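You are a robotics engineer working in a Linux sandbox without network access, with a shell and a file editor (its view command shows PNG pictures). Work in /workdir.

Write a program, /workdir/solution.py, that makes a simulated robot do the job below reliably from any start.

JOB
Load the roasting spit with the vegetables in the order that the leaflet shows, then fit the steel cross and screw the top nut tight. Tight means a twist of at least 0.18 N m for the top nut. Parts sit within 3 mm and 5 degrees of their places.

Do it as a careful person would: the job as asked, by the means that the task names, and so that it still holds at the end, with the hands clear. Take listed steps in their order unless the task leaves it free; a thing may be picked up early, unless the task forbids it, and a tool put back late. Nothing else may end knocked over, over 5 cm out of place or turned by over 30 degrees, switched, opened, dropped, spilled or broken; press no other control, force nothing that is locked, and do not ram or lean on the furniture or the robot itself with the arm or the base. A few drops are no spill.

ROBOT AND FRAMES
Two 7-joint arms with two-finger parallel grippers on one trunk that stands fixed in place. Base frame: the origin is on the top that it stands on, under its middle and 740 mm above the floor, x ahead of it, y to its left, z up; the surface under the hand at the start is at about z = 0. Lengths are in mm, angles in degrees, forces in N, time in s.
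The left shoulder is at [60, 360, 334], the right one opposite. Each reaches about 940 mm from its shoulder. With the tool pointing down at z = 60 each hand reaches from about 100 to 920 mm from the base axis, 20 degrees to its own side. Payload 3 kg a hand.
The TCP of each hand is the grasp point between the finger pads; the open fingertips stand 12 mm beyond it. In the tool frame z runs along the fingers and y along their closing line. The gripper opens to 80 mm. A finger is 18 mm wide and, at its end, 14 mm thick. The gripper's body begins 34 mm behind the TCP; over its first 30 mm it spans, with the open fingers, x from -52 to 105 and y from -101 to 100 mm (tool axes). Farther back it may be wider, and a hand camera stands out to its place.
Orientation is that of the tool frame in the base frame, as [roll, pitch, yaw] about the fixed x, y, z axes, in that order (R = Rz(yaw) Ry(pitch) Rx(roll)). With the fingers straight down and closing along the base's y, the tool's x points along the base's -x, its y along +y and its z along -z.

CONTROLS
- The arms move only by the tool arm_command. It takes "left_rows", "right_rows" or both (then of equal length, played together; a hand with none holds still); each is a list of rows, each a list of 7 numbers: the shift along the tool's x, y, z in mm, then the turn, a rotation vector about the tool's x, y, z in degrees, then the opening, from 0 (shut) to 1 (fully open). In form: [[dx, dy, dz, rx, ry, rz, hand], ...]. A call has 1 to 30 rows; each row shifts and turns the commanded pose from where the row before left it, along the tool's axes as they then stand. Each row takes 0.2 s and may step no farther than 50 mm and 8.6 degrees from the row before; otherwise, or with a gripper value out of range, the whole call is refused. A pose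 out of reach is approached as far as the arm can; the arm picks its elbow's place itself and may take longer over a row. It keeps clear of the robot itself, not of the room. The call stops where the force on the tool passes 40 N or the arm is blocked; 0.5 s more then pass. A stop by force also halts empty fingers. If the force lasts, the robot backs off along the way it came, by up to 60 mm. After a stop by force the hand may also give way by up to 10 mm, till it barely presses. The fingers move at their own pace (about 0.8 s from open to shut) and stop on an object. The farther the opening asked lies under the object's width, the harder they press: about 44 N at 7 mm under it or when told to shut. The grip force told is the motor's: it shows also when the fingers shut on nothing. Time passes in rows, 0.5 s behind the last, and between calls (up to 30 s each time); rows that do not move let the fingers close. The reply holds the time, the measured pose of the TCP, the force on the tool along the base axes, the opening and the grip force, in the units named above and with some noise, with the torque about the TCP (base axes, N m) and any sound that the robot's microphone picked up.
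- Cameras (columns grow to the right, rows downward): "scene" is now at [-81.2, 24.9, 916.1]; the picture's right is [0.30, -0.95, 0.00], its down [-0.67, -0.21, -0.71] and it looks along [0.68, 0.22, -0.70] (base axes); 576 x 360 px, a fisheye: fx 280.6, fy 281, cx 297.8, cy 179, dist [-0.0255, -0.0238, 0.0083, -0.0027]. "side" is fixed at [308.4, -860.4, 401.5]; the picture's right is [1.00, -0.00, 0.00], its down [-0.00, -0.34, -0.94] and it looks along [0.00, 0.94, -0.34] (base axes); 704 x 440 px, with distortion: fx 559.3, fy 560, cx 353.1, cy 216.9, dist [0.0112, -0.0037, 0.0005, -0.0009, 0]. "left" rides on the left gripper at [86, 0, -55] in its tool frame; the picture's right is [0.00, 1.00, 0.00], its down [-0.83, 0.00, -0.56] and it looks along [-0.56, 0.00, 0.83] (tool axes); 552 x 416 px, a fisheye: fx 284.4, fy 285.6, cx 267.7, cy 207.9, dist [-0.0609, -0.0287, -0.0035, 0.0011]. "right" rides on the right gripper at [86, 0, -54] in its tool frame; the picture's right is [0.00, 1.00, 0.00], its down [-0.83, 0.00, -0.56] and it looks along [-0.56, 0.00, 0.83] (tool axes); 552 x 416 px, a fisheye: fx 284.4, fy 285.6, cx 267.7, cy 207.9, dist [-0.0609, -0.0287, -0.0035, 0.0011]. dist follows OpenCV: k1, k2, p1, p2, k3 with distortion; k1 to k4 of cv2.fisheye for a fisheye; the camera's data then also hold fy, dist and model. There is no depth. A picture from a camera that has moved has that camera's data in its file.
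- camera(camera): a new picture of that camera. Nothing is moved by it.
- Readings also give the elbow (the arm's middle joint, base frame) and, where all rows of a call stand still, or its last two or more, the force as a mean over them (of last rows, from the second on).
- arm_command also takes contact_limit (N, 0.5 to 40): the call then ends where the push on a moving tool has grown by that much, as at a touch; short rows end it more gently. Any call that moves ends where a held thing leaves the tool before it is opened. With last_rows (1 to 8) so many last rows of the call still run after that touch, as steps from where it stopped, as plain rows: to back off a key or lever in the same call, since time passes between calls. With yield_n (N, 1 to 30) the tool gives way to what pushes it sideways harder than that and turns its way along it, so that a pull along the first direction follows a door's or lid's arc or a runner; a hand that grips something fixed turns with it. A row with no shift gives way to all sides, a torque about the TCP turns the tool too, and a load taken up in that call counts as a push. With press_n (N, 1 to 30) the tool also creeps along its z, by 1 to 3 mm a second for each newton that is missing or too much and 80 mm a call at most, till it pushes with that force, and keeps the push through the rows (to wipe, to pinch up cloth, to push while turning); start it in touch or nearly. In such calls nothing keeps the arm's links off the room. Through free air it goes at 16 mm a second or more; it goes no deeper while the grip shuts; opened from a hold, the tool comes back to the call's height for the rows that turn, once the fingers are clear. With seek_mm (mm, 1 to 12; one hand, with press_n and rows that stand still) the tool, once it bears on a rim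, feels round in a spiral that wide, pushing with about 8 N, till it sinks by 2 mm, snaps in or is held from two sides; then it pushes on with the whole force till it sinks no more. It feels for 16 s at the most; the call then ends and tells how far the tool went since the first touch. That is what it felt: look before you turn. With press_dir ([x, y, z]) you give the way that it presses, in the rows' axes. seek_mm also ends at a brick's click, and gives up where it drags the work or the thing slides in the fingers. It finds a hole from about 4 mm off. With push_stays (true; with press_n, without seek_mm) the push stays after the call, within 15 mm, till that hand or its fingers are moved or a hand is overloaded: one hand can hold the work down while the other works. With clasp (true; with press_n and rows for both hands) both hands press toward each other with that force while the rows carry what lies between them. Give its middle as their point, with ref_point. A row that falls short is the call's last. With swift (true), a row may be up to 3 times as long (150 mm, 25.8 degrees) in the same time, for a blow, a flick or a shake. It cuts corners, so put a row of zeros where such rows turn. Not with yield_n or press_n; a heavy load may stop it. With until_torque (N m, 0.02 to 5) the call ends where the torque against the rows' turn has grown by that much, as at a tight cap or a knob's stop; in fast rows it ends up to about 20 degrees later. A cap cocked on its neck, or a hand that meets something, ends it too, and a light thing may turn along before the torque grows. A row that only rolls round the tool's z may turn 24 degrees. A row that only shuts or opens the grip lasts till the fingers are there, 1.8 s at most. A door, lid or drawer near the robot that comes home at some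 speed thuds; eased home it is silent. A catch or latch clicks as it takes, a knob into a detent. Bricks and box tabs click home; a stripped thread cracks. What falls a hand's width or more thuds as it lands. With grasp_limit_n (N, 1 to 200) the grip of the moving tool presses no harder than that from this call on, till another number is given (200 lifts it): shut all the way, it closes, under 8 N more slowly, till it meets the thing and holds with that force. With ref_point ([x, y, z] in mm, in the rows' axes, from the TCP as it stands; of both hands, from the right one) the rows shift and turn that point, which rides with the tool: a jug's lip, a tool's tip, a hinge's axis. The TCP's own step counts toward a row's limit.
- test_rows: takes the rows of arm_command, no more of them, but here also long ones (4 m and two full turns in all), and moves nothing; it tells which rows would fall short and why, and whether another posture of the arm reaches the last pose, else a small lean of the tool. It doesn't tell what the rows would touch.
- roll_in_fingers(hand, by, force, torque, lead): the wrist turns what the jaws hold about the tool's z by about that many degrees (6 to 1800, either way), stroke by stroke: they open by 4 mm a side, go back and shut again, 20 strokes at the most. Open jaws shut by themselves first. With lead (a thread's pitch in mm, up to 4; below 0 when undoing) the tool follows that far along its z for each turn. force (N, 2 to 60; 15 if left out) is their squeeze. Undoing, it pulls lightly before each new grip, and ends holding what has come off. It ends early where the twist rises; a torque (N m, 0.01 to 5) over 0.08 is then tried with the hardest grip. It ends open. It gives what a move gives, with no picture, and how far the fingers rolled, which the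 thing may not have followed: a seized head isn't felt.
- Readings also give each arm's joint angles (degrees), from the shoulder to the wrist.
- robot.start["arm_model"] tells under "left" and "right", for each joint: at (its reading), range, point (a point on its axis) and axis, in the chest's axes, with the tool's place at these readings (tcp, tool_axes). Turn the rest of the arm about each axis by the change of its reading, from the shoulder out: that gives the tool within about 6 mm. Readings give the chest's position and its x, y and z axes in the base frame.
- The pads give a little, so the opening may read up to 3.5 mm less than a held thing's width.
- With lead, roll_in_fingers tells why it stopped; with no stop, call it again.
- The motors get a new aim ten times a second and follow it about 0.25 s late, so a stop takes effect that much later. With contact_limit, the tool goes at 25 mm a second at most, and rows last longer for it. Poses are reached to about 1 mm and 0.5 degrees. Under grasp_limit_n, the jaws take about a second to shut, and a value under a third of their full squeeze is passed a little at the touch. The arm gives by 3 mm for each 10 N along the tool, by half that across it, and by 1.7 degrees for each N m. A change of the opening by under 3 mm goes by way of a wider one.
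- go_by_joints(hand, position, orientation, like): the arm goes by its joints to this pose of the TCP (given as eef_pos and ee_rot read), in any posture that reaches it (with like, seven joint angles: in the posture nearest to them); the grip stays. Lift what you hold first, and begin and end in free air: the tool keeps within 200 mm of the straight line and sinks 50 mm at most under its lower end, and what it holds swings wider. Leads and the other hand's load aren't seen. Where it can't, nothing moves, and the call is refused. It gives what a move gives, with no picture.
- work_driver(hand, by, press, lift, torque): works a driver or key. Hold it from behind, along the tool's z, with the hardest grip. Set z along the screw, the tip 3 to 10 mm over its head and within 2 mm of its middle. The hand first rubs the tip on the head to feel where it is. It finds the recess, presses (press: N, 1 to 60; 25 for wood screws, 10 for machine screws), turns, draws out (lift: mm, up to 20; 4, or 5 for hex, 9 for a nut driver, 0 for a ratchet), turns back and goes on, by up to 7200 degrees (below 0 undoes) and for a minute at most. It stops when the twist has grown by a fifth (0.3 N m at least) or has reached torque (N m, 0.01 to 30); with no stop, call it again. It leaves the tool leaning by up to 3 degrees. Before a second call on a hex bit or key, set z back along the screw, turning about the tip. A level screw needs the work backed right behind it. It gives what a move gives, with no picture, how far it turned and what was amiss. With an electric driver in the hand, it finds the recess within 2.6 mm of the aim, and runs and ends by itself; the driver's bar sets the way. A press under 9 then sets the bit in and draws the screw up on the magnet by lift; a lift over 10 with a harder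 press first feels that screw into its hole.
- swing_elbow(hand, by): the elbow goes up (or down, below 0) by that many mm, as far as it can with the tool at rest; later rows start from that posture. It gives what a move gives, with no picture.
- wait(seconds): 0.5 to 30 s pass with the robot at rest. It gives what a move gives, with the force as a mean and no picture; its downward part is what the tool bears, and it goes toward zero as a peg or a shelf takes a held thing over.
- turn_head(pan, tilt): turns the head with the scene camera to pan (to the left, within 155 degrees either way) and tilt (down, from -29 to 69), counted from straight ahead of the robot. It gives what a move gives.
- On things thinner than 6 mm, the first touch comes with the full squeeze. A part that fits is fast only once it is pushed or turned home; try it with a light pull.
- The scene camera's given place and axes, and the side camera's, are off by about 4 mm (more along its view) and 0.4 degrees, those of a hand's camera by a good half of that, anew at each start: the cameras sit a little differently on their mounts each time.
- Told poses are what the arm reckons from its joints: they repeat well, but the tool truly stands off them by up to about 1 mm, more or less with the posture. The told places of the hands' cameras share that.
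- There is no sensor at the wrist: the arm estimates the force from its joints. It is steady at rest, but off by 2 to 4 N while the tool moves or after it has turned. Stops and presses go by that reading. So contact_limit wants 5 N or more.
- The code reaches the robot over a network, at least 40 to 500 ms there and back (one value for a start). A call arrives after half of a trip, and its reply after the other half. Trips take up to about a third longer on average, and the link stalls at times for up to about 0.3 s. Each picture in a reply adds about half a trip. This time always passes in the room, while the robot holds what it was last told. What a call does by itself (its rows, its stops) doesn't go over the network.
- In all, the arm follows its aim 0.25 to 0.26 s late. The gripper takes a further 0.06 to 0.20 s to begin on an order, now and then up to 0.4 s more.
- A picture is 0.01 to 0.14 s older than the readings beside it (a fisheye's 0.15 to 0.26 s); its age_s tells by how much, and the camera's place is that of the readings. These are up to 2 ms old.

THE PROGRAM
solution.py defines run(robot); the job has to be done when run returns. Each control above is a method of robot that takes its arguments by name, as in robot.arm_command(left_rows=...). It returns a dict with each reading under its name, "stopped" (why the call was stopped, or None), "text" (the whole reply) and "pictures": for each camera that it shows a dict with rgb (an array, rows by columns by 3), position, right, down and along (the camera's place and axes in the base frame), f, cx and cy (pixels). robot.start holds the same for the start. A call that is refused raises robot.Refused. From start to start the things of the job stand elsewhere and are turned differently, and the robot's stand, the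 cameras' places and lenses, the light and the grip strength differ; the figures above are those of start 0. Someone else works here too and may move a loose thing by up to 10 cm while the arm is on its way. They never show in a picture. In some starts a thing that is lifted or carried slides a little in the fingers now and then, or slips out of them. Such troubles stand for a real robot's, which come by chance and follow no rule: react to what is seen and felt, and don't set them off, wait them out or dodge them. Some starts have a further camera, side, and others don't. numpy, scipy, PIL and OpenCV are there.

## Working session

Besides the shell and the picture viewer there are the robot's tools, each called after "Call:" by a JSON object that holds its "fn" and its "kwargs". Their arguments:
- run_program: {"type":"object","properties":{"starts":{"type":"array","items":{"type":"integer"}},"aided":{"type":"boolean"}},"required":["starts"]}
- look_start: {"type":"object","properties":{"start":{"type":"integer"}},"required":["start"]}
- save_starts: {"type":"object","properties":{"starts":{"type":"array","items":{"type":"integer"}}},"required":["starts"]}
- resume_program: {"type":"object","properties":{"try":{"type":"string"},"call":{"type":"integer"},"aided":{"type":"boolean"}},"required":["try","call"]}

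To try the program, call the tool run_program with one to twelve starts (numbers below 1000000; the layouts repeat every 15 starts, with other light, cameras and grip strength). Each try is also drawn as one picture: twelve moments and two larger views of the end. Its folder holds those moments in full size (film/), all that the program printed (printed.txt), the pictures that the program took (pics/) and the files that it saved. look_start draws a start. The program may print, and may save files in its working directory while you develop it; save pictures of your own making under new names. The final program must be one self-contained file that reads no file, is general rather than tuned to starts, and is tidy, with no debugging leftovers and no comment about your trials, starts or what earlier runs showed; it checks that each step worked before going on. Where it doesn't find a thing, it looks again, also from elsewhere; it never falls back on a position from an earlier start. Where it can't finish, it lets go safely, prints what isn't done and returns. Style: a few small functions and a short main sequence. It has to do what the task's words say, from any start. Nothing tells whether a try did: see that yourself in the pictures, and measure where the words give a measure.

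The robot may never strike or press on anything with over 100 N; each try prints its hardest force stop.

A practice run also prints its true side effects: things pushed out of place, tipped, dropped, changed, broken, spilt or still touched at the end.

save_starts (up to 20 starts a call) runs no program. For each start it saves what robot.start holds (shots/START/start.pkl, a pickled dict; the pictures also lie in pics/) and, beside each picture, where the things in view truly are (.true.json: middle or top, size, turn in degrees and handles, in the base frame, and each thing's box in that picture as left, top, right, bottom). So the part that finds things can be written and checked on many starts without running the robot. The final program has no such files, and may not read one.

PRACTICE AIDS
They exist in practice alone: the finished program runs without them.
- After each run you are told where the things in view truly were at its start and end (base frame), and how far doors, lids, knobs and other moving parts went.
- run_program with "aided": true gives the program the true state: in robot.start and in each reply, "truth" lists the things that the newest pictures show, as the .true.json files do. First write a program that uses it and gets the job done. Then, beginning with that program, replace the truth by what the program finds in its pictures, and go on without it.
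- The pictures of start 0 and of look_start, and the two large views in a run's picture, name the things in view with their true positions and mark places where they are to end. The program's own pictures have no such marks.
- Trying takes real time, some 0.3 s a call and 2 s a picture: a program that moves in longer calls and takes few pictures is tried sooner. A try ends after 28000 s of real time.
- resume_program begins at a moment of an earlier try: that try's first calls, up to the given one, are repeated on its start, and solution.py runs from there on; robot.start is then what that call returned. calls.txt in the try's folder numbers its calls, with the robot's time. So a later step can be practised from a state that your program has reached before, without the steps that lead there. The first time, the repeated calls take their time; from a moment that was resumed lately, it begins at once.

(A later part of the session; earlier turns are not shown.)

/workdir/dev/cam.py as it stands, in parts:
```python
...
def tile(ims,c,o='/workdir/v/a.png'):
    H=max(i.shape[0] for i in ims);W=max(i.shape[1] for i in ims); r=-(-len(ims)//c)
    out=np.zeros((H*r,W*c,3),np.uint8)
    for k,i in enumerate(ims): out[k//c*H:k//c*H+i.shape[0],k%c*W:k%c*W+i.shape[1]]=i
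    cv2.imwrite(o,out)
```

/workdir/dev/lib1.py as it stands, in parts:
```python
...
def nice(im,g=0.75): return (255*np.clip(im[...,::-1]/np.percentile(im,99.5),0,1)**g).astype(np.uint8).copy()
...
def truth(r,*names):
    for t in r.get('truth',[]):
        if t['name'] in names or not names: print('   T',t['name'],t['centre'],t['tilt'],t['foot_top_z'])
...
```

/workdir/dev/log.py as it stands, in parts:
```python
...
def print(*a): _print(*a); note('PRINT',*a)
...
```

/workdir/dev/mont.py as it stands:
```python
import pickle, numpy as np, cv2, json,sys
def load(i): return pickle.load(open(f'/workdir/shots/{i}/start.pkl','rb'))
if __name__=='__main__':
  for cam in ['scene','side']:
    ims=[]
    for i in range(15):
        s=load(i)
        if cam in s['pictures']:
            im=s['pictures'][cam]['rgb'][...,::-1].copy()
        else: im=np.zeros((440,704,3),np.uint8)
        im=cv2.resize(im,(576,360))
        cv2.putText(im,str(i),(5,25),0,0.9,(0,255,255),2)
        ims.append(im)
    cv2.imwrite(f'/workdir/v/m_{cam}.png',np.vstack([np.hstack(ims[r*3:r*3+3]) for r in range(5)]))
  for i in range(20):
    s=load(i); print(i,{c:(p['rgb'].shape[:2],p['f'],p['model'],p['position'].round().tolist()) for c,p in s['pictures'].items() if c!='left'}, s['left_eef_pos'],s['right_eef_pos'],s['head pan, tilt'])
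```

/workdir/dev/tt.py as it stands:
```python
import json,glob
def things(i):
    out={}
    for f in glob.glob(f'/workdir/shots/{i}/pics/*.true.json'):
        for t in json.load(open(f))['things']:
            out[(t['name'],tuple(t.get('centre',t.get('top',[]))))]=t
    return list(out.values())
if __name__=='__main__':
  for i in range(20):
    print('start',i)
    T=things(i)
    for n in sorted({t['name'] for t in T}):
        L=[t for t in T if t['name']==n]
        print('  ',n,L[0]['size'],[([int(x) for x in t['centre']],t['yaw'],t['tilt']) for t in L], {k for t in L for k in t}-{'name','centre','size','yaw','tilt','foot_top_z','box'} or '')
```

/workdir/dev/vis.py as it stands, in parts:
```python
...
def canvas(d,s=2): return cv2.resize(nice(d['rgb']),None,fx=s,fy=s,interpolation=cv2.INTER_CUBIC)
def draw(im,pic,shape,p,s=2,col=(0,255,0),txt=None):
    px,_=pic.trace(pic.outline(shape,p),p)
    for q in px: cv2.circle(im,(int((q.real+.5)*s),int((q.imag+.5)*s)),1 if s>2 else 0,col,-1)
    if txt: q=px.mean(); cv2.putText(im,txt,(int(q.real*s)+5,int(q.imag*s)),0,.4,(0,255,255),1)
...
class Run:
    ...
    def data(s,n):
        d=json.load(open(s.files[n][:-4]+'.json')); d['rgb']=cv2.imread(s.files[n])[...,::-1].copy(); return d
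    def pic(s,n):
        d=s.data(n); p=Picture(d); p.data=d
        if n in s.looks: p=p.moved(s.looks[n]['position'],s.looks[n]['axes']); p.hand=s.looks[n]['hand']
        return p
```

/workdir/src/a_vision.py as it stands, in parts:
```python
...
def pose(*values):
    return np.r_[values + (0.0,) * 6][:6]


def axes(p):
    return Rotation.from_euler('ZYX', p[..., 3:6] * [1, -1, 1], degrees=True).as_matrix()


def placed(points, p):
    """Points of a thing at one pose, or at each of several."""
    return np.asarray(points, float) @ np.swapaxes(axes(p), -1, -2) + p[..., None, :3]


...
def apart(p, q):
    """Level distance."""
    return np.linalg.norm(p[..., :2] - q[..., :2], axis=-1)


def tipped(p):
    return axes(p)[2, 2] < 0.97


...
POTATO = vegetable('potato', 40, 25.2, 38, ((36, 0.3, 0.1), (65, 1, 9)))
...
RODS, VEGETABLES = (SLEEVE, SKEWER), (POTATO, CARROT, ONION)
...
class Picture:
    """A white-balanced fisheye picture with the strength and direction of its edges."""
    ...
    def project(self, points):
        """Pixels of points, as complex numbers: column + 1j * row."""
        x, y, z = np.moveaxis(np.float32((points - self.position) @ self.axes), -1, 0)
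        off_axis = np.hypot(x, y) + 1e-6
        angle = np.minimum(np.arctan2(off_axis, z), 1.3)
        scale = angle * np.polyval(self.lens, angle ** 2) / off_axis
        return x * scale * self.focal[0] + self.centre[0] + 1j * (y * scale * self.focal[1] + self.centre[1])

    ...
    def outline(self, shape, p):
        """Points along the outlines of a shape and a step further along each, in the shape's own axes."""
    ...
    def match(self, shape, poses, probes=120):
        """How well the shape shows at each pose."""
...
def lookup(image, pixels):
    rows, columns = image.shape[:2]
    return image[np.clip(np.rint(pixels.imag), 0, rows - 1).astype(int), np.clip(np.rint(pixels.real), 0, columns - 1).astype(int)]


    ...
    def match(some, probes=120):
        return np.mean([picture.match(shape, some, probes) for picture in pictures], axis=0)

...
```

```bash
cd /workdir; cat src/d_job.py
```

```text
# ---------------------------------------------------------------- looking round

class Scout:
    """Finds the pan and the loose things with the cameras. One hand works at a time; the other is parked."""

    SPOTS = (20, 300), (20, -240), (0, 0), (-130, 130), (-130, -130), (150, 150), (150, -150), (0, 440), (0, -440)

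    def __init__(self, robot):
        self.robot = robot
        self.hands = Hand(robot, 'left'), Hand(robot, 'right')
        self.hand = self.hands[0]
        self.table = Table([hand.shoulder for hand in self.hands])
        self.turns = itertools.cycle((0, 45, -45, 90, 20, -70))

    def use(self, hand):
        if hand is not self.hand:
            self.hand.park()
        if hand.pan is not None and apart(hand.pan, self.table.pan) < 4:
            self.table.pan = hand.pan
        self.hand = hand
        return hand

    def effort(self, hand, p):
        return abs(apart(p, hand.shoulder) - 450) + 100 * (hand is not self.hand)

    def get_bearings(self):
        for hand in self.hands:
            hand.park()
        self.spot_pan()
        for hand, spot in zip(self.hands, self.SPOTS):
            self.use(hand)
            self.measure_pan(calibrate=True)
            self.survey([hand], self.table.pan + pose(*spot), 0, first=True)

    def look_from(self, views):
        """A picture from the first of the views that the arm reaches, or None."""
        hand = self.hand
        for view in views:
            if hand.reaches(view) and self.table.has_room(hand, view) and hand.can_go(*hand.route(view)):
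                hand.travel(view)
                return hand.look()
        return None

    def spot_pan(self):
        """Find the pan and the leaflet behind it roughly, with the head's camera."""
        for pan, tilt in (10, 66), (40, 58), (-20, 58):
            self.robot.turn_head(pan=pan, tilt=tilt)
            self.robot.wait(seconds=0.5)
            if self.table.find_pan(Picture(self.robot.camera(camera='scene')['pictures']['scene'])):
                return
        raise Stuck('the pan is not to be seen')

    def measure_pan(self, calibrate=False):
        """Fit the pan to pictures from several sides and, to calibrate, the mount of the hand's camera too."""
        hand, table, spit = self.hand, self.table, self.table.spit()
        for _ in range(3):
            pictures = [self.look_from(hand.view(table.pan, hand.bearing(table.pan) + yaw, t, aside, above) for t in (tilt, -35, 20))
                        for yaw, tilt, aside, above in ((0, -15, 0, 150), (-65, 0, 50, 0), (60, 0, -50, 0), (140, 0, 0, 0))]
            pictures = [picture for picture in pictures if picture]
            for pan in pictures and find(pictures[:1], spit, (around(table.pan, (X, 120, 4), (Y, 120, 4), (YAW, 45, 4)), (X, Y, YAW))):
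                free = (X, Y, YAW, *range(6, 12 if calibrate else 6))
                fit, quality = refine(pictures, spit, np.r_[pan, pose()], free, (9, 6) * calibrate + (4, 2.5, 1.5, 1.5))
                note('pan', fit, quality, len(pictures))
                if quality > (0.65 if calibrate else PAN.least):
                    table.pan = hand.pan = fit[:6]
                    hand.camera_error = hand.camera_error + fit[6:]
                    return
        raise Setback('the pan cannot be measured')

    def pan_has_moved(self, picture, leeway):
        """Measure the pan anew if it does not show where it was."""
        seen, quality = refine([picture], self.table.spit(), self.table.pan, (X, Y))
        note('pan check', seen - self.table.pan, quality)
        moved = quality < PAN.least / leeway ** 0.5 or apart(seen, self.table.pan) > 1.3 * leeway
        if moved:
            self.measure_pan()
        return moved

    def survey(self, hands, centre, turn, first=False):
        """Look down on a part of the table with the first of the hands that can."""
        for hand in map(self.use, hands):
            picture = self.look_from(hand.view(centre, yaw, tilt, above=110) for yaw in (turn, hand.bearing(centre)) for tilt in (-20, 0, -35, 20))
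            if picture:
                self.table.update(picture, centre, 260, first)
                return

    def search(self, shape, everywhere):
        """Look for the missing things of a kind where they were last and, if asked, all round the pan."""
        spots = [thing.pose for thing in self.table.missing(shape) if thing.pose[Z] > 0]
        for centre in spots + [self.table.pan + pose(*spot) for spot in self.SPOTS if everywhere]:
            if self.table.missing(shape):
                self.survey(sorted(self.hands, key=lambda hand: self.effort(hand, centre)), centre, next(self.turns))

    def look_aside(self, thing, grasp):
        """Find an upright thing and its neighbours anew, from beside the planned grasp."""
        hand = self.hand
        views = [hand.view(thing.pose, grasp[YAW] - turn, grasp[TILT], aside) for turn, aside in ((20, 80), (-20, -80), (50, 0), (-50, 0), (0, 0))]
        thing.pictures = [self.look_from(views + [hand.route(hover(grasp))[1]]) or hand.look()]
        self.table.update(thing.pictures[0], thing.pose, 130)

    def look_all_round(self, thing):
        """Make out how a thing lies that has tipped over."""
        hand = self.use(min(self.hands, key=lambda hand: self.effort(hand, thing.pose)))
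        slants = (0, 15, 0), (60, 0, -140), (-60, 0, 140), (90, -25, -140), (-90, -25, 140), (180, -50, 0)
        pictures = [self.look_from(hand.view(thing.pose, hand.bearing(thing.pose) + side - turn, tilt, aside, above)
                                   for above in (-80, 0) for turn, tilt, aside in slants) for side in (-90, 0, 90, 180)]
        thing.pictures = [picture for picture in pictures if picture] or [hand.look()]
        thing.pinpoint(thing.pictures)
        note('inspected', thing.pose, thing.lost, len(thing.pictures))

    def is_seated(self, part):
        hand, seat = self.hand, joined(self.table.pan, part.pose)
        for turn in 0, 70, -70:
            picture = self.look_from(hand.view(seat, hand.pose[YAW] + turn, tilt) for tilt in (0, -20, -35))
            if picture:
                seen, quality = refine([picture], part.shape, seat, (X, Y, YAW), (6, 4, 2.5, 1.5))
                note('seated', part.shape.name, seen - seat, quality, picture.filled(part.shape, seen))
                if quality > 0.3 and picture.filled(part.shape, seen):
                    return True
        return False


# ---------------------------------------------------------------- the job

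def leaflet():
    """The parts in the leaflet's order, each at its place in the pan's frame."""
    def part(shape, at, foot):
        return Thing(shape, pose(*at, foot + shape.height / 2))

    parts = [part(SLEEVE, (0, 0), PAN_FLOOR)] + [part(SKEWER, socket, PAN_FLOOR) for socket in SOCKETS]
    for layer in range(3):
        for socket, stack in zip(SOCKETS, [(ONION, CARROT, POTATO), (POTATO, CARROT, ONION)] * 2):
            parts.append(part(stack[layer], socket, SOCKET_TOP + sum(shape.height for shape in stack[:layer])))
    sleeve_top = PAN_FLOOR + SLEEVE.height
    return parts + [part(CROSS, (0, 0), sleeve_top), part(NUT, (0, 0), sleeve_top + CROSS.height)]


class Cook(Scout):
    """Fits the parts one by one. A part that cannot be fitted the way it was taken is first set down elsewhere."""

    def fit(self, part):
        table, thing, misses = self.table, None, 0
        table.tried = []
        for _ in range(30):
            try:
                self.hand.back_off()
                if self.hand.load:
                    thing, misses = self.hand.load, misses + 1
                    self.deliver(part, misses - 1)
                elif thing and apart(thing.pose, joined(table.pan, part.pose)) < 30 and self.is_seated(part):
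                    table.loose.remove(thing)
                    table.fitted.append(part)
                    return
                else:
                    thing, misses = None, 0
                    self.pick(*self.choose(part))
            except Setback as setback:
                print(f'{part.shape.name}: {setback}')
        raise Stuck(f'the {part.shape.name} could not be fitted')

    def ways(self, part):
        """The pairs of hand and hold with which a part can be fitted, and the other pairs."""
        ways = [], []
        for hand, held in itertools.product(self.hands, holds(part.shape)):
            ways[not self.table.seatings(hand, part, held)].append((hand, held))
        return ways

    def grasps(self, ways, things):
        """Grasps of the things in these ways, the easiest first."""
        def effort(option):
            (hand, held), thing = option
            return 20 * abs(held[TILT:]).sum() + self.effort(hand, thing.pose)

        for (hand, held), thing in sorted(itertools.product(ways, things), key=effort):
            yield from ((hand, thing, held, grasp) for grasp in self.table.hand_poses(hand, thing, held)[:3])

    def candidates(self, shape):
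        """Groups of things of a kind: the upright ones, then each tipped one, then what a wider search brings."""
        for everywhere in False, True, True, True:
            self.search(shape, everywhere)
            yield [thing for thing in self.table.known(shape) if not tipped(thing.pose)]
            for thing in self.table.known(shape):
                if tipped(thing.pose):
                    self.look_all_round(thing)
                    yield [] if thing.lost else [thing]

    def choose(self, part):
        for things in filter(None, self.candidates(part.shape)):
            for ways in self.ways(part):
                for hand, thing, held, grasp in self.grasps(ways, things):
                    if self.table.tries(grasp) < 3 and self.use(hand).can_go(*hand.route(hover(grasp)), grasp):
                        return thing, held, grasp
        raise Stuck(f'no {part.shape.name} is {"within reach" if self.table.known(part.shape) else "to be seen"}')

    def pick(self, thing, held, grasp):
        """Close in on a thing with pictures from aside and one from just above it, and take it."""
        hand, table = self.hand, self.table
        note('PICK', thing.shape.name, hand.side, thing.pose, grasp, held)
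        table.tried.append(grasp)
        hand.opening = thing.shape.width + PLAY
        if not tipped(thing.pose):
            self.look_aside(thing, grasp)
            grasp = table.adjusted(hand, thing, held, grasp)
        hand.travel(hover(grasp))
        thing.pinpoint([hand.look()] + thing.pictures)
        note('pinpoint', thing.pose, thing.lost)
        hand.take(thing, table.adjusted(hand, thing, held, grasp))

    def deliver(self, part, misses):
        """Fit the held part, or set it down where it can be taken in a better way."""
        hand = self.hand
        seat = hand.first_in_reach(self.table.seatings(hand, part, hand.held))
        rest = hand.first_in_reach(self.rests(part)) if seat is None or misses > 3 else None
        if seat is not None and rest is None:
            self.insert(part, seat, misses)
        else:
            note('SET DOWN', rest)
            self.table.tried.append(hand.grasp if rest is None else rest)
            hand.set_down(self.table.tried[-1])

    def rests(self, part):
        """Poses at which the hand can set its load down, upright or lying, so that it can be taken again and fitted."""
        hand, shape, ways = self.hand, part.shape, self.ways(part)[0]
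        lean = np.clip(-hand.held[TILT], -50, 26) + hand.held[TILT]
        upright = [(hand.pose[YAW] + turn, lean) for turn in (0, 120, 240) if shape not in RODS and abs(lean) + abs(hand.held[ROLL]) < 17]
        for angles in upright + [(yaw, 90) for yaw in (0, 90, 45, 135) if shape in RODS + VEGETABLES]:
            for spot in itertools.islice(self.table.free_spots(hand, Thing(shape, pose(0, 0, 0, *angles))), 90):
                rest = Thing(shape, spot)
                yield from (p for p in self.table.hand_poses(hand, rest, hand.held)[:1] if any(self.grasps(ways, [rest])))

    def insert(self, part, goal, misses):
        hand = self.hand
        note('INSERT', part.shape.name, hand.side, goal, hand.held)
        foot = joined(joined(goal, hand.held), pose(0, 0, -part.shape.height / 2))
        hand.travel(raised(goal, mouth(part.shape) + 23 - foot[Z]))
        picture = hand.look()
        if part.shape not in RODS and hand.load_has_slid(picture) or self.pan_has_moved(picture, 1 + misses / 2):
            return
        self.table.tried.append(goal)
        hand.lower(goal, seek=min(4 + 2 * misses, 10))
        if part.shape is NUT:
            hand.tighten()
        hand.let_go()

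    def clear_hands(self):
        hand = self.hand
        with contextlib.suppress(Setback, self.robot.Refused):
            if hand.load:
                hand.set_down(hand.grasp)
        with contextlib.suppress(Setback, self.robot.Refused):
            if hand.load:
                hand.let_go()
            hand.park()


def run(robot):
    cook, parts = Cook(robot), leaflet()
    try:
        cook.get_bearings()
        for part in parts:
            cook.fit(part)
        print('Done: the spit is loaded and its nut is tight.')
    except (Setback, Stuck, robot.Refused) as trouble:
        print(f'Stopped: {trouble}. Not fitted:', ', '.join(part.shape.name for part in parts[len(cook.table.fitted):]))
    cook.clear_hands()
```

```bash
cd /workdir; cat dev/fake.py; cat dev/walls.py; cat dev/vis.py; cat dev/pics2.py; cat dev/lg.py; cat dev/sm.py
```

```text
import sys,os,time; sys.path.insert(0,'/workdir/dev'); os.makedirs('/tmp/fk/%d'%os.getpid(),exist_ok=True); os.chdir('/tmp/fk/%d'%os.getpid())
from mont import load as load_start
from tt import things
exec(compile(open('/workdir/solution.py').read(),'/workdir/solution.py','exec'))
EX={0:((424,-297,80),(250,-200,10),(233,-335)),1:((398,-317,83),(204,-228,33),(239,-348)),11:((425,-259,93),(202,-217,12),(292,-404)),13:((424,-297,76),(212,-208,-24),(320,-338)),14:((402,-306,93),(261,-260,9),(160,-260)),2:((419,-268,80),(167,-229,2),(264,-321)),3:((398,-254,99),(194,-211,-25),(221,-337)),4:((425,-176,89),(183,-227,25),(241,-338)),5:((434,-299,93),(293,-205,-1),(364,-325)),6:((411,-273,76),(141,-92,4),(205,-296)),7:((430,20,93),(249,47,-8),(252,-73)),8:((411,28,74),(225,71,-21),(196,-72)),9:((401,-86,86),(210,-35,26),(172,-145))}
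COL=dict(pan=(30,40,70),board=(70,150,70),rack=(170,110,50),sleeve=(30,28,26),skewer=(130,130,130),potato=(190,150,60),carrot=(230,120,20),onion=(110,20,60),cross=(150,150,150),nut=(30,30,30))
class Fake:
    class Refused(Exception): pass
    def __init__(s,i):
        s.start=load_start(i); T=things(i); s.st={k:v for k,v in s.start.items() if k.startswith(('left','right'))}; s.clock=0
        g=lambda n:[np.array(t['centre']) for t in T if n in t['name']]
        pan=[t for t in T if 'pan' in t['name']][0]; s.pan=pose(*pan['centre'][:2],0,pan['yaw']+90)
        on=np.array(sorted(g('onion'),key=lambda p:p[1])); d=(on[-1]-on[0]); yaw=np.degrees(np.arctan2(d[1],d[0])); back=np.r_[polar(74,yaw+90),0]
        s.T=[Thing(BOARD,pose(*(on.mean(0)+back)[:2],4,yaw))]
        for k,sh in enumerate((ONION,CARROT,POTATO)):
            for o in on:
                p=o+k*back; c=[x for x in g(sh.name) if apart(x,p)<30]; s.T.append(Thing(sh,pose(*(c[0] if c else p)[:2],8+sh.height/2)))
        r,c,n=EX.get(i,EX[0]); r=pose(r[0],r[1],17,r[2]+180)
        s.T+=[Thing(RACK,r),Thing(CROSS,pose(*c[:2],9.5,c[2])),Thing(NUT,pose(*n,10)),Thing(SLEEVE,joined(r,pose(82,0,84.5)))]+[Thing(SKEWER,joined(r,pose(x,0,64,0,1,1))) for x in(-85,-45,-5,35)]
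        s.held={}; s.lifts=0; s.hook=lambda s,h:None
    def tool(s,h): return Rotation.from_euler('xyz',s.st[h+'_ee_rot'],degrees=True).as_matrix()
    def hp(s,h): return pose_of(s.st[h+'_eef_pos'],s.tool(h)@Hand.DOWN)
    def rep(s,text='',stopped=None): return dict(s.st,text=text,stopped=stopped,clock=s.clock)
    def turn_head(s,**k): return s.rep()
    wait=go_by_joints=turn_head
    def test_rows(s,**k):
        assert all(len(v)<=30 for v in k.values()); return dict(text='')
    def roll_in_fingers(s,hand,**k):
        t,_=s.held.pop(hand); t.pose[Z]=176; s.st[hand+'_gripper_width']=41; return s.rep('stopped: the twist at the wrist rose to the torque asked for')
    def arm_command(s,**k):
        h='left' if 'left_rows' in k else 'right'; rows=np.array(k[h+'_rows']); assert len(rows)<=30
        for r in rows:
            assert np.linalg.norm(r[:3])<=50 and np.linalg.norm(r[3:6])<=8.6 and 0<=r[6]<=1
            R=s.tool(h); s.st[h+'_eef_pos']=(s.st[h+'_eef_pos']+R@r[:3]).round(2).tolist(); s.st[h+'_ee_rot']=(Rotation.from_matrix(R)*Rotation.from_rotvec(r[3:6],degrees=True)).as_euler('xyz',degrees=True).round(2).tolist(); s.clock+=.2
            p=s.hp(h)
            if r[6]==0 and h not in s.held and s.st[h+'_gripper_width']>0:
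                for t in s.T:
                    l=joined(inverse(t.pose),p)
                    if t.shape not in(BOARD,RACK) and np.hypot(*l[:2])<12 and abs(l[Z])<t.shape.height/2+5: s.held[h]=(t,joined(inverse(p),t.pose)); s.lifts+=1
            if h in s.held and r[6]>0:
                t=s.held.pop(h)[0]
                if apart(t.pose,s.pan)<90: t.pose[Z]=t.shape.height/2+(12 if t.shape in RACK_SLOTS else max([38.2]+[o.pose[Z]+o.shape.height/2 for o in s.T if o is not t and o.shape is not SKEWER and apart(o.pose,t.pose)<5]))
                elif abs(axes(t.pose)[2,2])>.9: t.pose=pose(*t.pose[:4])
            s.st[h+'_gripper_width']=s.held[h][0].shape.width-1 if h in s.held else r[6]*80
            if h in s.held:
                s.held[h][0].pose=joined(p,s.held[h][1])
                if s.hook(s,h): s.st[h+'_gripper_width']=0; return s.rep(stopped='the thing left the tool')
        s.clock+=.5; return s.rep()
    def camera(s,camera):
        d=dict(s.start['pictures'][camera])
        if camera=='scene': A=axes(pose(0,0,0,10,24))@np.array([[0,-1,0],[-1,0,0],[0,0,-1.]]); d['position']=np.array([-20,0,900.])
        else:
            A=s.tool(camera)@np.array([[0,1,0],[-.83,0,-.56],[-.56,0,.83]]).T; d['position']=placed([Hand.CAMERA],s.hp(camera))[0]
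        d['right'],d['down'],d['along']=A.T; pic=Picture(d); im=np.full(d['rgb'].shape,215,np.uint8); polys=[]
        for t in s.T+[Thing(replace(PAN,pieces=PAN.pieces+[POST]),s.pan)]:
            for j,pc in enumerate(pic.facing(t.shape,t.pose)[0]):
                w=placed(pc,t.pose); px=pic.project(w); c=np.array(COL[t.shape.name])*(1 if j==0 else 1.3 if j%2 else .6)
                if ((w-pic.position)@pic.axes[:,2]).min()<5: continue
                if t.shape.name=='pan' and j: c=(170,170,170)
                polys.append(((t.pose[Z]+t.shape.height/2 if t.shape in VEGETABLES else w[:,2].max())+j*.01,cv2.convexHull(np.int32(np.c_[px.real,px.imag]*16*3+16)),c))
        im=im.repeat(3,0).repeat(3,1)
        for _,p,c in sorted(polys,key=lambda x:x[0]): cv2.fillConvexPoly(im,p,[float(x) for x in c],8,4)
        d['rgb']=np.uint8(np.clip(cv2.resize(im,None,fx=1/3,fy=1/3,interpolation=cv2.INTER_AREA)+np.random.randn(*d['rgb'].shape)*3,0,255)); return dict(pictures={camera:d},text='')
def slipper(when):
    rng=np.random.default_rng(int(os.environ.get('SEED',0)))
    def hook(s,h):
        t=s.held[h][0]
        if s.lifts in when and t.pose[Z]>(130 if t.shape in RODS else 60):
            s.held.pop(h); p=pose(*(t.pose[:2]+(np.array([-110,0]) if t.shape in RODS else polar(25,rng.uniform(0,360)))),t.shape.width/2+(0 if t.shape in RODS else 8),rng.uniform(-30,30) if t.shape in RODS else rng.uniform(0,360),0,52 if t.shape is ONION and rng.random()<.5 else 90)
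            t.pose=p; _print('   drop',t.shape.name,p); return True
    return hook
if __name__=='__main__':
    for i in map(int,sys.argv[1:]):
        f=Fake(i); t=time.time(); _out.clear()
        if os.environ.get('SLIP'): f.hook=slipper(eval(os.environ['SLIP']+','))
        try: run(f)
        finally: os.rename('log.txt',f'../log{i}.txt')
        _print('layout',i,'clock %.0f'%f.clock,'lifts',f.lifts,'cpu %.0f'%(time.time()-t))
from vis import *
ims=[]
for d in sorted(glob.glob('/workdir/runs/014_*'))+['013_start20','013_start22']:
    if d.endswith(('start28','start2')): continue
    r=Run(d); T=Table([np.array([60,360,334]),np.array([60,-360,334])]); p=r.pic(r.ns[0]); T.find_pan(p); L=T.all(LEAFLET)
    tp=[t for t in r.truth[r.ns[0]] if 'pan' in t['name']][0]['centre']
    xs=np.arange(950,-150,-3.); ys=np.arange(900,-1000,-3.6)+tp[1]; G=np.stack(np.meshgrid(xs,ys,[0.],indexing='ij'),-1)[:,:,0]
    px=p.project(G); im=cv2.remap(nice(p.data['rgb']),np.float32(px.real),np.float32(px.imag),cv2.INTER_LINEAR)
    g=im.mean(2); out=[]
    for dy in(-400,-550,420):
        j=np.argmin(abs(ys-tp[1]-dy)); col=g[:,j-3:j+4].mean(1); k=np.argmax((col[3:]-col[:-3])[:130]); out.append(xs[k]-4.5)
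    print(d[-7:],tp[:2],T.pan[:2].round(),L[0].pose.round() if L else None,'edge',out)
    for x in (750,): cv2.line(im,(0,int((950-x)/3)),(999,int((950-x)/3)),(0,255,0),1)
    for y in (-680,): cv2.line(im,(int((900-y)/3.6),0),(int((900-y)/3.6),999),(0,255,0),1)
    cv2.putText(im,d[-7:],(5,20),0,.6,(0,255,255),2); ims.append(im)
tile(ims,3)
import sys,pickle,glob,time; sys.path.insert(0,'/workdir/dev')
for _f in ('a_vision','b_hand','c_table'): exec(compile(open(f'/workdir/src/{_f}.py').read(),f'/workdir/src/{_f}.py','exec'))
from cam import nice,tile
def note(*a): pass
from mont import load
from tt import things
np.set_printoptions(precision=2, suppress=True, linewidth=170)
def canvas(d,s=2): return cv2.resize(nice(d['rgb']),None,fx=s,fy=s,interpolation=cv2.INTER_CUBIC)
def draw(im,pic,shape,p,s=2,col=(0,255,0),txt=None):
    px,_=pic.trace(pic.outline(shape,p),p)
    for q in px: cv2.circle(im,(int((q.real+.5)*s),int((q.imag+.5)*s)),1 if s>2 else 0,col,-1)
    if txt: q=px.mean(); cv2.putText(im,txt,(int(q.real*s)+5,int(q.imag*s)),0,.4,(0,255,255),1)
import json,os
class Run:
    def __init__(s,d):
        s.d=d if d.startswith('/') else '/workdir/runs/'+d; s.log=pickle.load(open(s.d+'/log.pkl','rb'))
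        fs=sorted([f for f in glob.glob(s.d+'/pics/*.png') if not os.path.basename(f).startswith('000_')],key=lambda f:int(os.path.basename(f).split('_')[0]))
        cams=[l for l in s.log if l[1]=='camera']; assert len(fs)==len(cams),(len(fs),len(cams))
        s.files={l[0]:f for l,f in zip(cams,fs)}; s.truth={l[0]:l[3].get('truth',[]) for l in cams}; s.looks={l[0]:l[3] for l in s.log if l[1]=='look'}; s.ns=list(s.files)
    def data(s,n):
        d=json.load(open(s.files[n][:-4]+'.json')); d['rgb']=cv2.imread(s.files[n])[...,::-1].copy(); return d
    def pic(s,n):
        d=s.data(n); p=Picture(d); p.data=d
        if n in s.looks: p=p.moved(s.looks[n]['position'],s.looks[n]['axes']); p.hand=s.looks[n]['hand']
        return p
from vis import *
ims=[]
for a in sys.argv[1:]:
    if '_' in a: r=Run(a); continue
    n=min(k for k in r.ns if k>=int(a)); im=cv2.resize(nice(r.data(n)['rgb']),(552,416)); cv2.putText(im,str(n),(5,20),0,.7,(0,255,0),2); ims.append(im)
tile(ims,min(3,len(ims)))
import sys,re
d,a,b=sys.argv[1],int(sys.argv[2]),int(sys.argv[3]); n=0
for l in open(f'/workdir/runs/{d}/log.txt'):
    m=re.match(r'\s+#(\d+)',l)
    if m: n=int(m[1])
    if a<=n<=b and 'test_rows' not in l and (len(sys.argv)>4 or not re.match(r'\s+fit|R ',l)):
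        l=re.sub(r"\{'hand': '\w+', 'position'.*?\}",'',l); l=re.sub(r' \d+s/\d+','',l); l=re.sub(r' Mz \S+','',l)
        l=l.replace("{'contact_limit': 9}",'CL').replace("{'camera': ",'').replace(',','').replace('arm_ ','')
        l=re.sub(r"'press_dir': \[.*?\]",'',l)
        print(re.sub(r'\s+',' ',l).strip()[:330])
import sys,re
for d in sys.argv[1:]:
    print('==',d); line=''
    for l in open(f'/workdir/runs/{d}/log.txt'):
        l=l.rstrip(); nums=lambda s:[float(x) for x in re.findall(r'-?\d+\.\d*(?:e-?\d+)?',s)]
        if l.startswith('PICK'):
            if line: print(line)
            n=nums(l); line='%s %s (%.0f,%.0f) y%.0f t%.0f'%(l.split()[1],l.split()[2][0],n[6],n[7],n[9],n[10])
        elif l.startswith('INSERT'): n=nums(l); line+=' >y%.0f t%.0f'%(n[3],n[4])
        elif l.startswith('held'): n=nums(l); line+=' held(%.0f %.0f %.0f q%.2f%s)'%(n[6],n[8],n[10],n[12],' SLID' if 'True' in l else '')
        elif l.startswith('pan check'): n=nums(l); line+=' pan(%.1f %.1f q%.2f)'%(n[0],n[1],n[6])
        elif l.startswith('pan ['): n=nums(l); line+=' PAN(%.1f %.1f %.1f q%.2f)'%(n[0],n[1],n[3],n[12])
        elif l.startswith('seated'): n=nums(l); line+=' seat(%.1f %.1f q%.2f%s)'%(n[0],n[1],n[6],'' if 'True' in l else ' UNFILLED')
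        elif l.startswith('SET'): line+=' '+l[:32]
        elif l.startswith('PRINT'): line+=' !!'+l[6:]
        elif 'seek_mm' in l: line+=' SEEK'
        elif 'stopped' in l and 'contact_limit' in l: line+=' touch@'+l.split('[')[1].split(']')[0].split(',')[2].strip()
        elif 'stopped' in l or 'out of reach' in l and 'arm_' in l: line+=' STOP'+l.split()[0]
    print(line)
```

View /workdir/start0/pics/000_side.png

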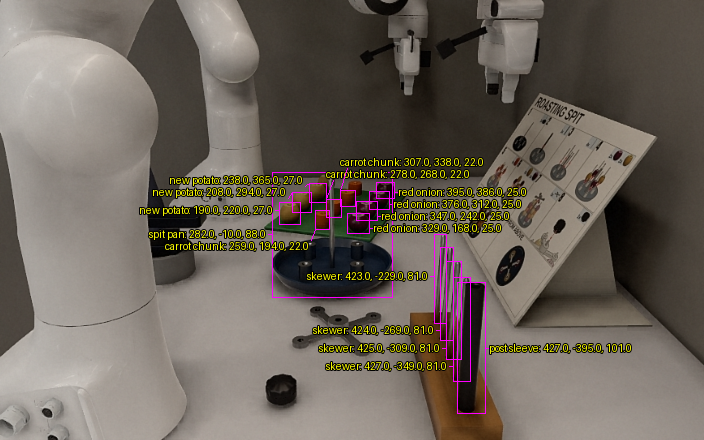

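```bash
cd /workdir; grep -n -B7 "PRINT potato: things are not" runs/014_start26/log.txt | cut -c1-170 | head -24; grep -n -B5 "PRINT potato: things are not" runs/014_start18/log.txt | cut -c1-170 | head -8
```

```text
740-      fit potato 1 [215.1 404.7  27.   -0.    0.    0. ] 0.74 True
741-   #489 736s/1274 arm_ r  [234.1, 393.4, 224.8] [179.9, 20.0, -30.1] F [-0.2, -2.5, 0.3] Mz -0.1 w 58.1 0.0 q [69, 46, 6, 68, 17, 63, -84]
742-   #490 737s/1276 arm_ r  [234.4, 393.4, 87.0] [179.9, 20.1, -30.2] F [1.2, 2.0, 2.9] Mz 0.16 w 58.1 0.1 q [68, 57, 8, 69, 16, 51, -88]
743-   #491 camera {'camera': 'right'}
744-      fit potato 2 [215.9 402.7  28.7  -0.    0.    0. ] 0.73 False
745-      fit potato 2 [ 214.8  403.2   29.3 -120.1    0.    56. ] 0.32 False
746-pinpoint [215.1 404.7  27.   -0.    0.    0. ] True
747:PRINT potato: things are not where they were seen before
746-   #491 801s/1285 arm_ l  [303.5, 448.4, 87.6] [180.0, 19.8, -0.4] F [1.1, -5.4, -1.1] Mz -0.23 w 57.8 0.0 q [-89, -76, 97, 162, 73, 82, 114]
747-   #492 camera {'camera': 'left'}
748-      fit potato 2 [282.7 448.1  28.7  -0.4   0.    0. ] 0.66 False
749-      fit potato 2 [281.9 448.8  28.8  58.2   0.   17.1] 0.48 False
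750-pinpoint [281.7 448.8  27.   -0.4   0.    0. ] True
751:PRINT potato: things are not where they were seen before
--
783-   #518 850s/1346 arm_ l  [303.7, 449.2, 88.1] [180.0, 19.8, -0.3] F [2.5, -3.9, -0.9] Mz -0.24 w 57.8 0.0 q [-89, -74, 97, 162, 72, 80, 114]
```

```bash
cd /workdir/dev; cat > t15.py <<'E'
from vis import *
ims=[]
for d,n,p in (('014_start26',491,pose(215.9,402.7,28.7)),('014_start18',492,pose(282.7,448.1,28.7))):
    r=Run(d); pic=r.pic(n); im=canvas(pic.data,1); draw(im,pic,POTATO,p,1); ims.append(im)
    inner = np.multiply.outer([0.4, 0.6, 0.8], pic.outline(POTATO, p)[0]); h=lookup(pic.hsv,pic.project(placed(inner,p))).reshape(-1,3)
    print(np.percentile(h,[10,50,90],axis=0)); raw=np.float32(pic.data['rgb']); print('white',np.median(cv2.GaussianBlur(raw,(0,0),.8)/(pic.rgb+1e-6),axis=(0,1)))
tile(ims,2)
E
python t15.py
```

```text
[[26.6   0.65  0.21]
 [34.73  0.82  0.45]
 [45.99  0.88  0.63]]
white [86.3  81.56 74.89]
[[16.34  0.53  0.12]
 [27.09  0.77  0.33]
 [46.82  0.86  0.84]]
white [90.86 84.61 83.05]
```

View /workdir/v/a.png

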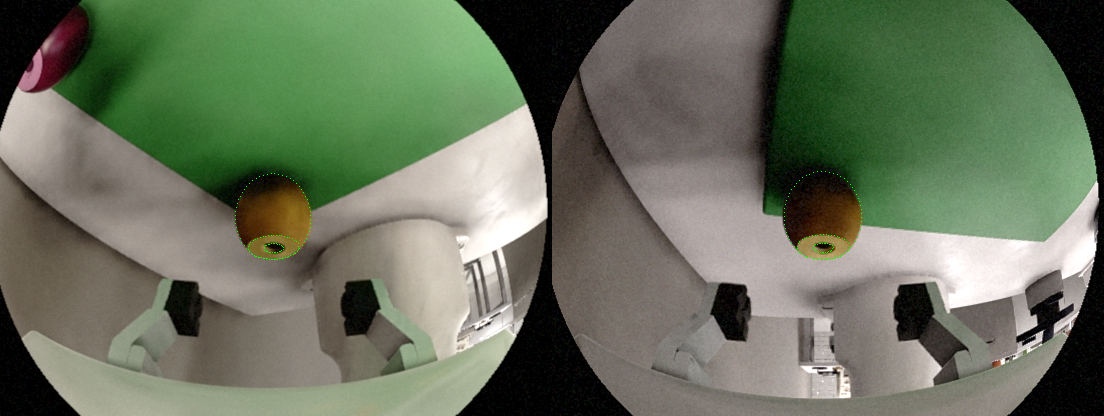

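```bash
cd /workdir/dev; cat > t16.py <<'E'
from vis import *
import re,collections
S={s.name:s for s in VEGETABLES}; H=collections.defaultdict(list)
for d in sorted(glob.glob('/workdir/runs/01[34]_*')):
    try: r=Run(d)
    except Exception as e: continue
    n=0; pic=None; pn=-1
    for l in open(d+'/log.txt'):
        m=re.match(r'\s+#(\d+) camera',l)
        if m: n=int(m[1])
        m=re.match(r'\s+fit (\w+) ([12]) \[(.*)\] ([\d.]+)',l)
        if m and m[1] in S and float(m[4])>.55:
            p=np.array(m[3].split(),float); sh=S[m[1]]
            T=[t for t in r.truth[n] if apart(np.array(t['centre']),p)<8]
            if not T or sh.name not in T[0]['name']:
                if T: print('confused',d[-7:],n,sh.name,T[0]['name'],m[4],l.split()[-1])
                continue
            if pn!=n: pic=r.pic(n); pn=n
            inner=np.multiply.outer([0.4,0.6,0.8],pic.outline(sh,p)[0]); h=lookup(pic.hsv,pic.project(placed(inner,p))).reshape(-1,3)
            eye=(pic.position-p[:3])@axes(p); 
            H[sh.name,'tipped' if tipped(p) else 'side' if abs(eye[2])<.6*np.linalg.norm(eye) else 'top'].append(np.median(h,axis=0))
for k in sorted(H): a=np.array(H[k]); print(k,len(a),np.percentile(a[:,0],[0,2,10,50,90,98,100]),np.percentile(a[:,1],[0,50]))
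E
OMP_NUM_THREADS=1 python t16.py
```

```text
('carrot', 'side') 4 [12.49 12.67 13.38 15.49 20.48 22.18 22.6 ] [0.91 0.91]
('carrot', 'tipped') 2 [23.29 23.35 23.61 24.9  26.18 26.44 26.51] [0.94 0.94]
('carrot', 'top') 307 [11.25 21.08 22.53 25.34 27.61 28.33 28.83] [0.51 0.91]
('onion', 'tipped') 19 [-29.91 -29.07 -27.25 -20.38 -15.7  -15.33 -15.32] [0.26 0.61]
('onion', 'top') 257 [-36.27 -34.11 -32.61 -28.41 -24.01 -21.47 -18.01] [0.23 0.34]
('potato', 'side') 2 [37.75 37.75 37.75 37.76 37.77 37.77 37.77] [0.71 0.73]
('potato', 'top') 197 [40.45 41.6  43.53 45.96 47.03 47.63 48.31] [0.39 0.5 ]
```

```bash
cd /workdir/dev; cat > walls2.py <<'E'
from vis import *
ims=[]
for i in range(15):
    st=load(i); p=Picture(st['pictures']['scene']); tp=[t for t in things(i) if 'pan' in t['name']][0]['centre']
    xs=np.arange(850,50,-4.); ys=np.arange(850,200,-3.)+tp[1]; G=np.stack(np.meshgrid(xs,ys,[0.],indexing='ij'),-1)[:,:,0]
    px=p.project(G); im=cv2.remap(nice(st['pictures']['scene']['rgb']),np.float32(px.real),np.float32(px.imag),cv2.INTER_LINEAR)
    for y in (540,): cv2.line(im,(int((850-y)/3),0),(int((850-y)/3),999),(0,255,0),1)
    cv2.line(im,(0,30),(999,30),(0,255,0),1)
    cv2.putText(im,'%d %d'%(i,tp[1]),(5,15),0,.5,(0,255,255),1); ims.append(im)
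tile(ims,5)
E
python walls2.py
```

```text
(no output)
```

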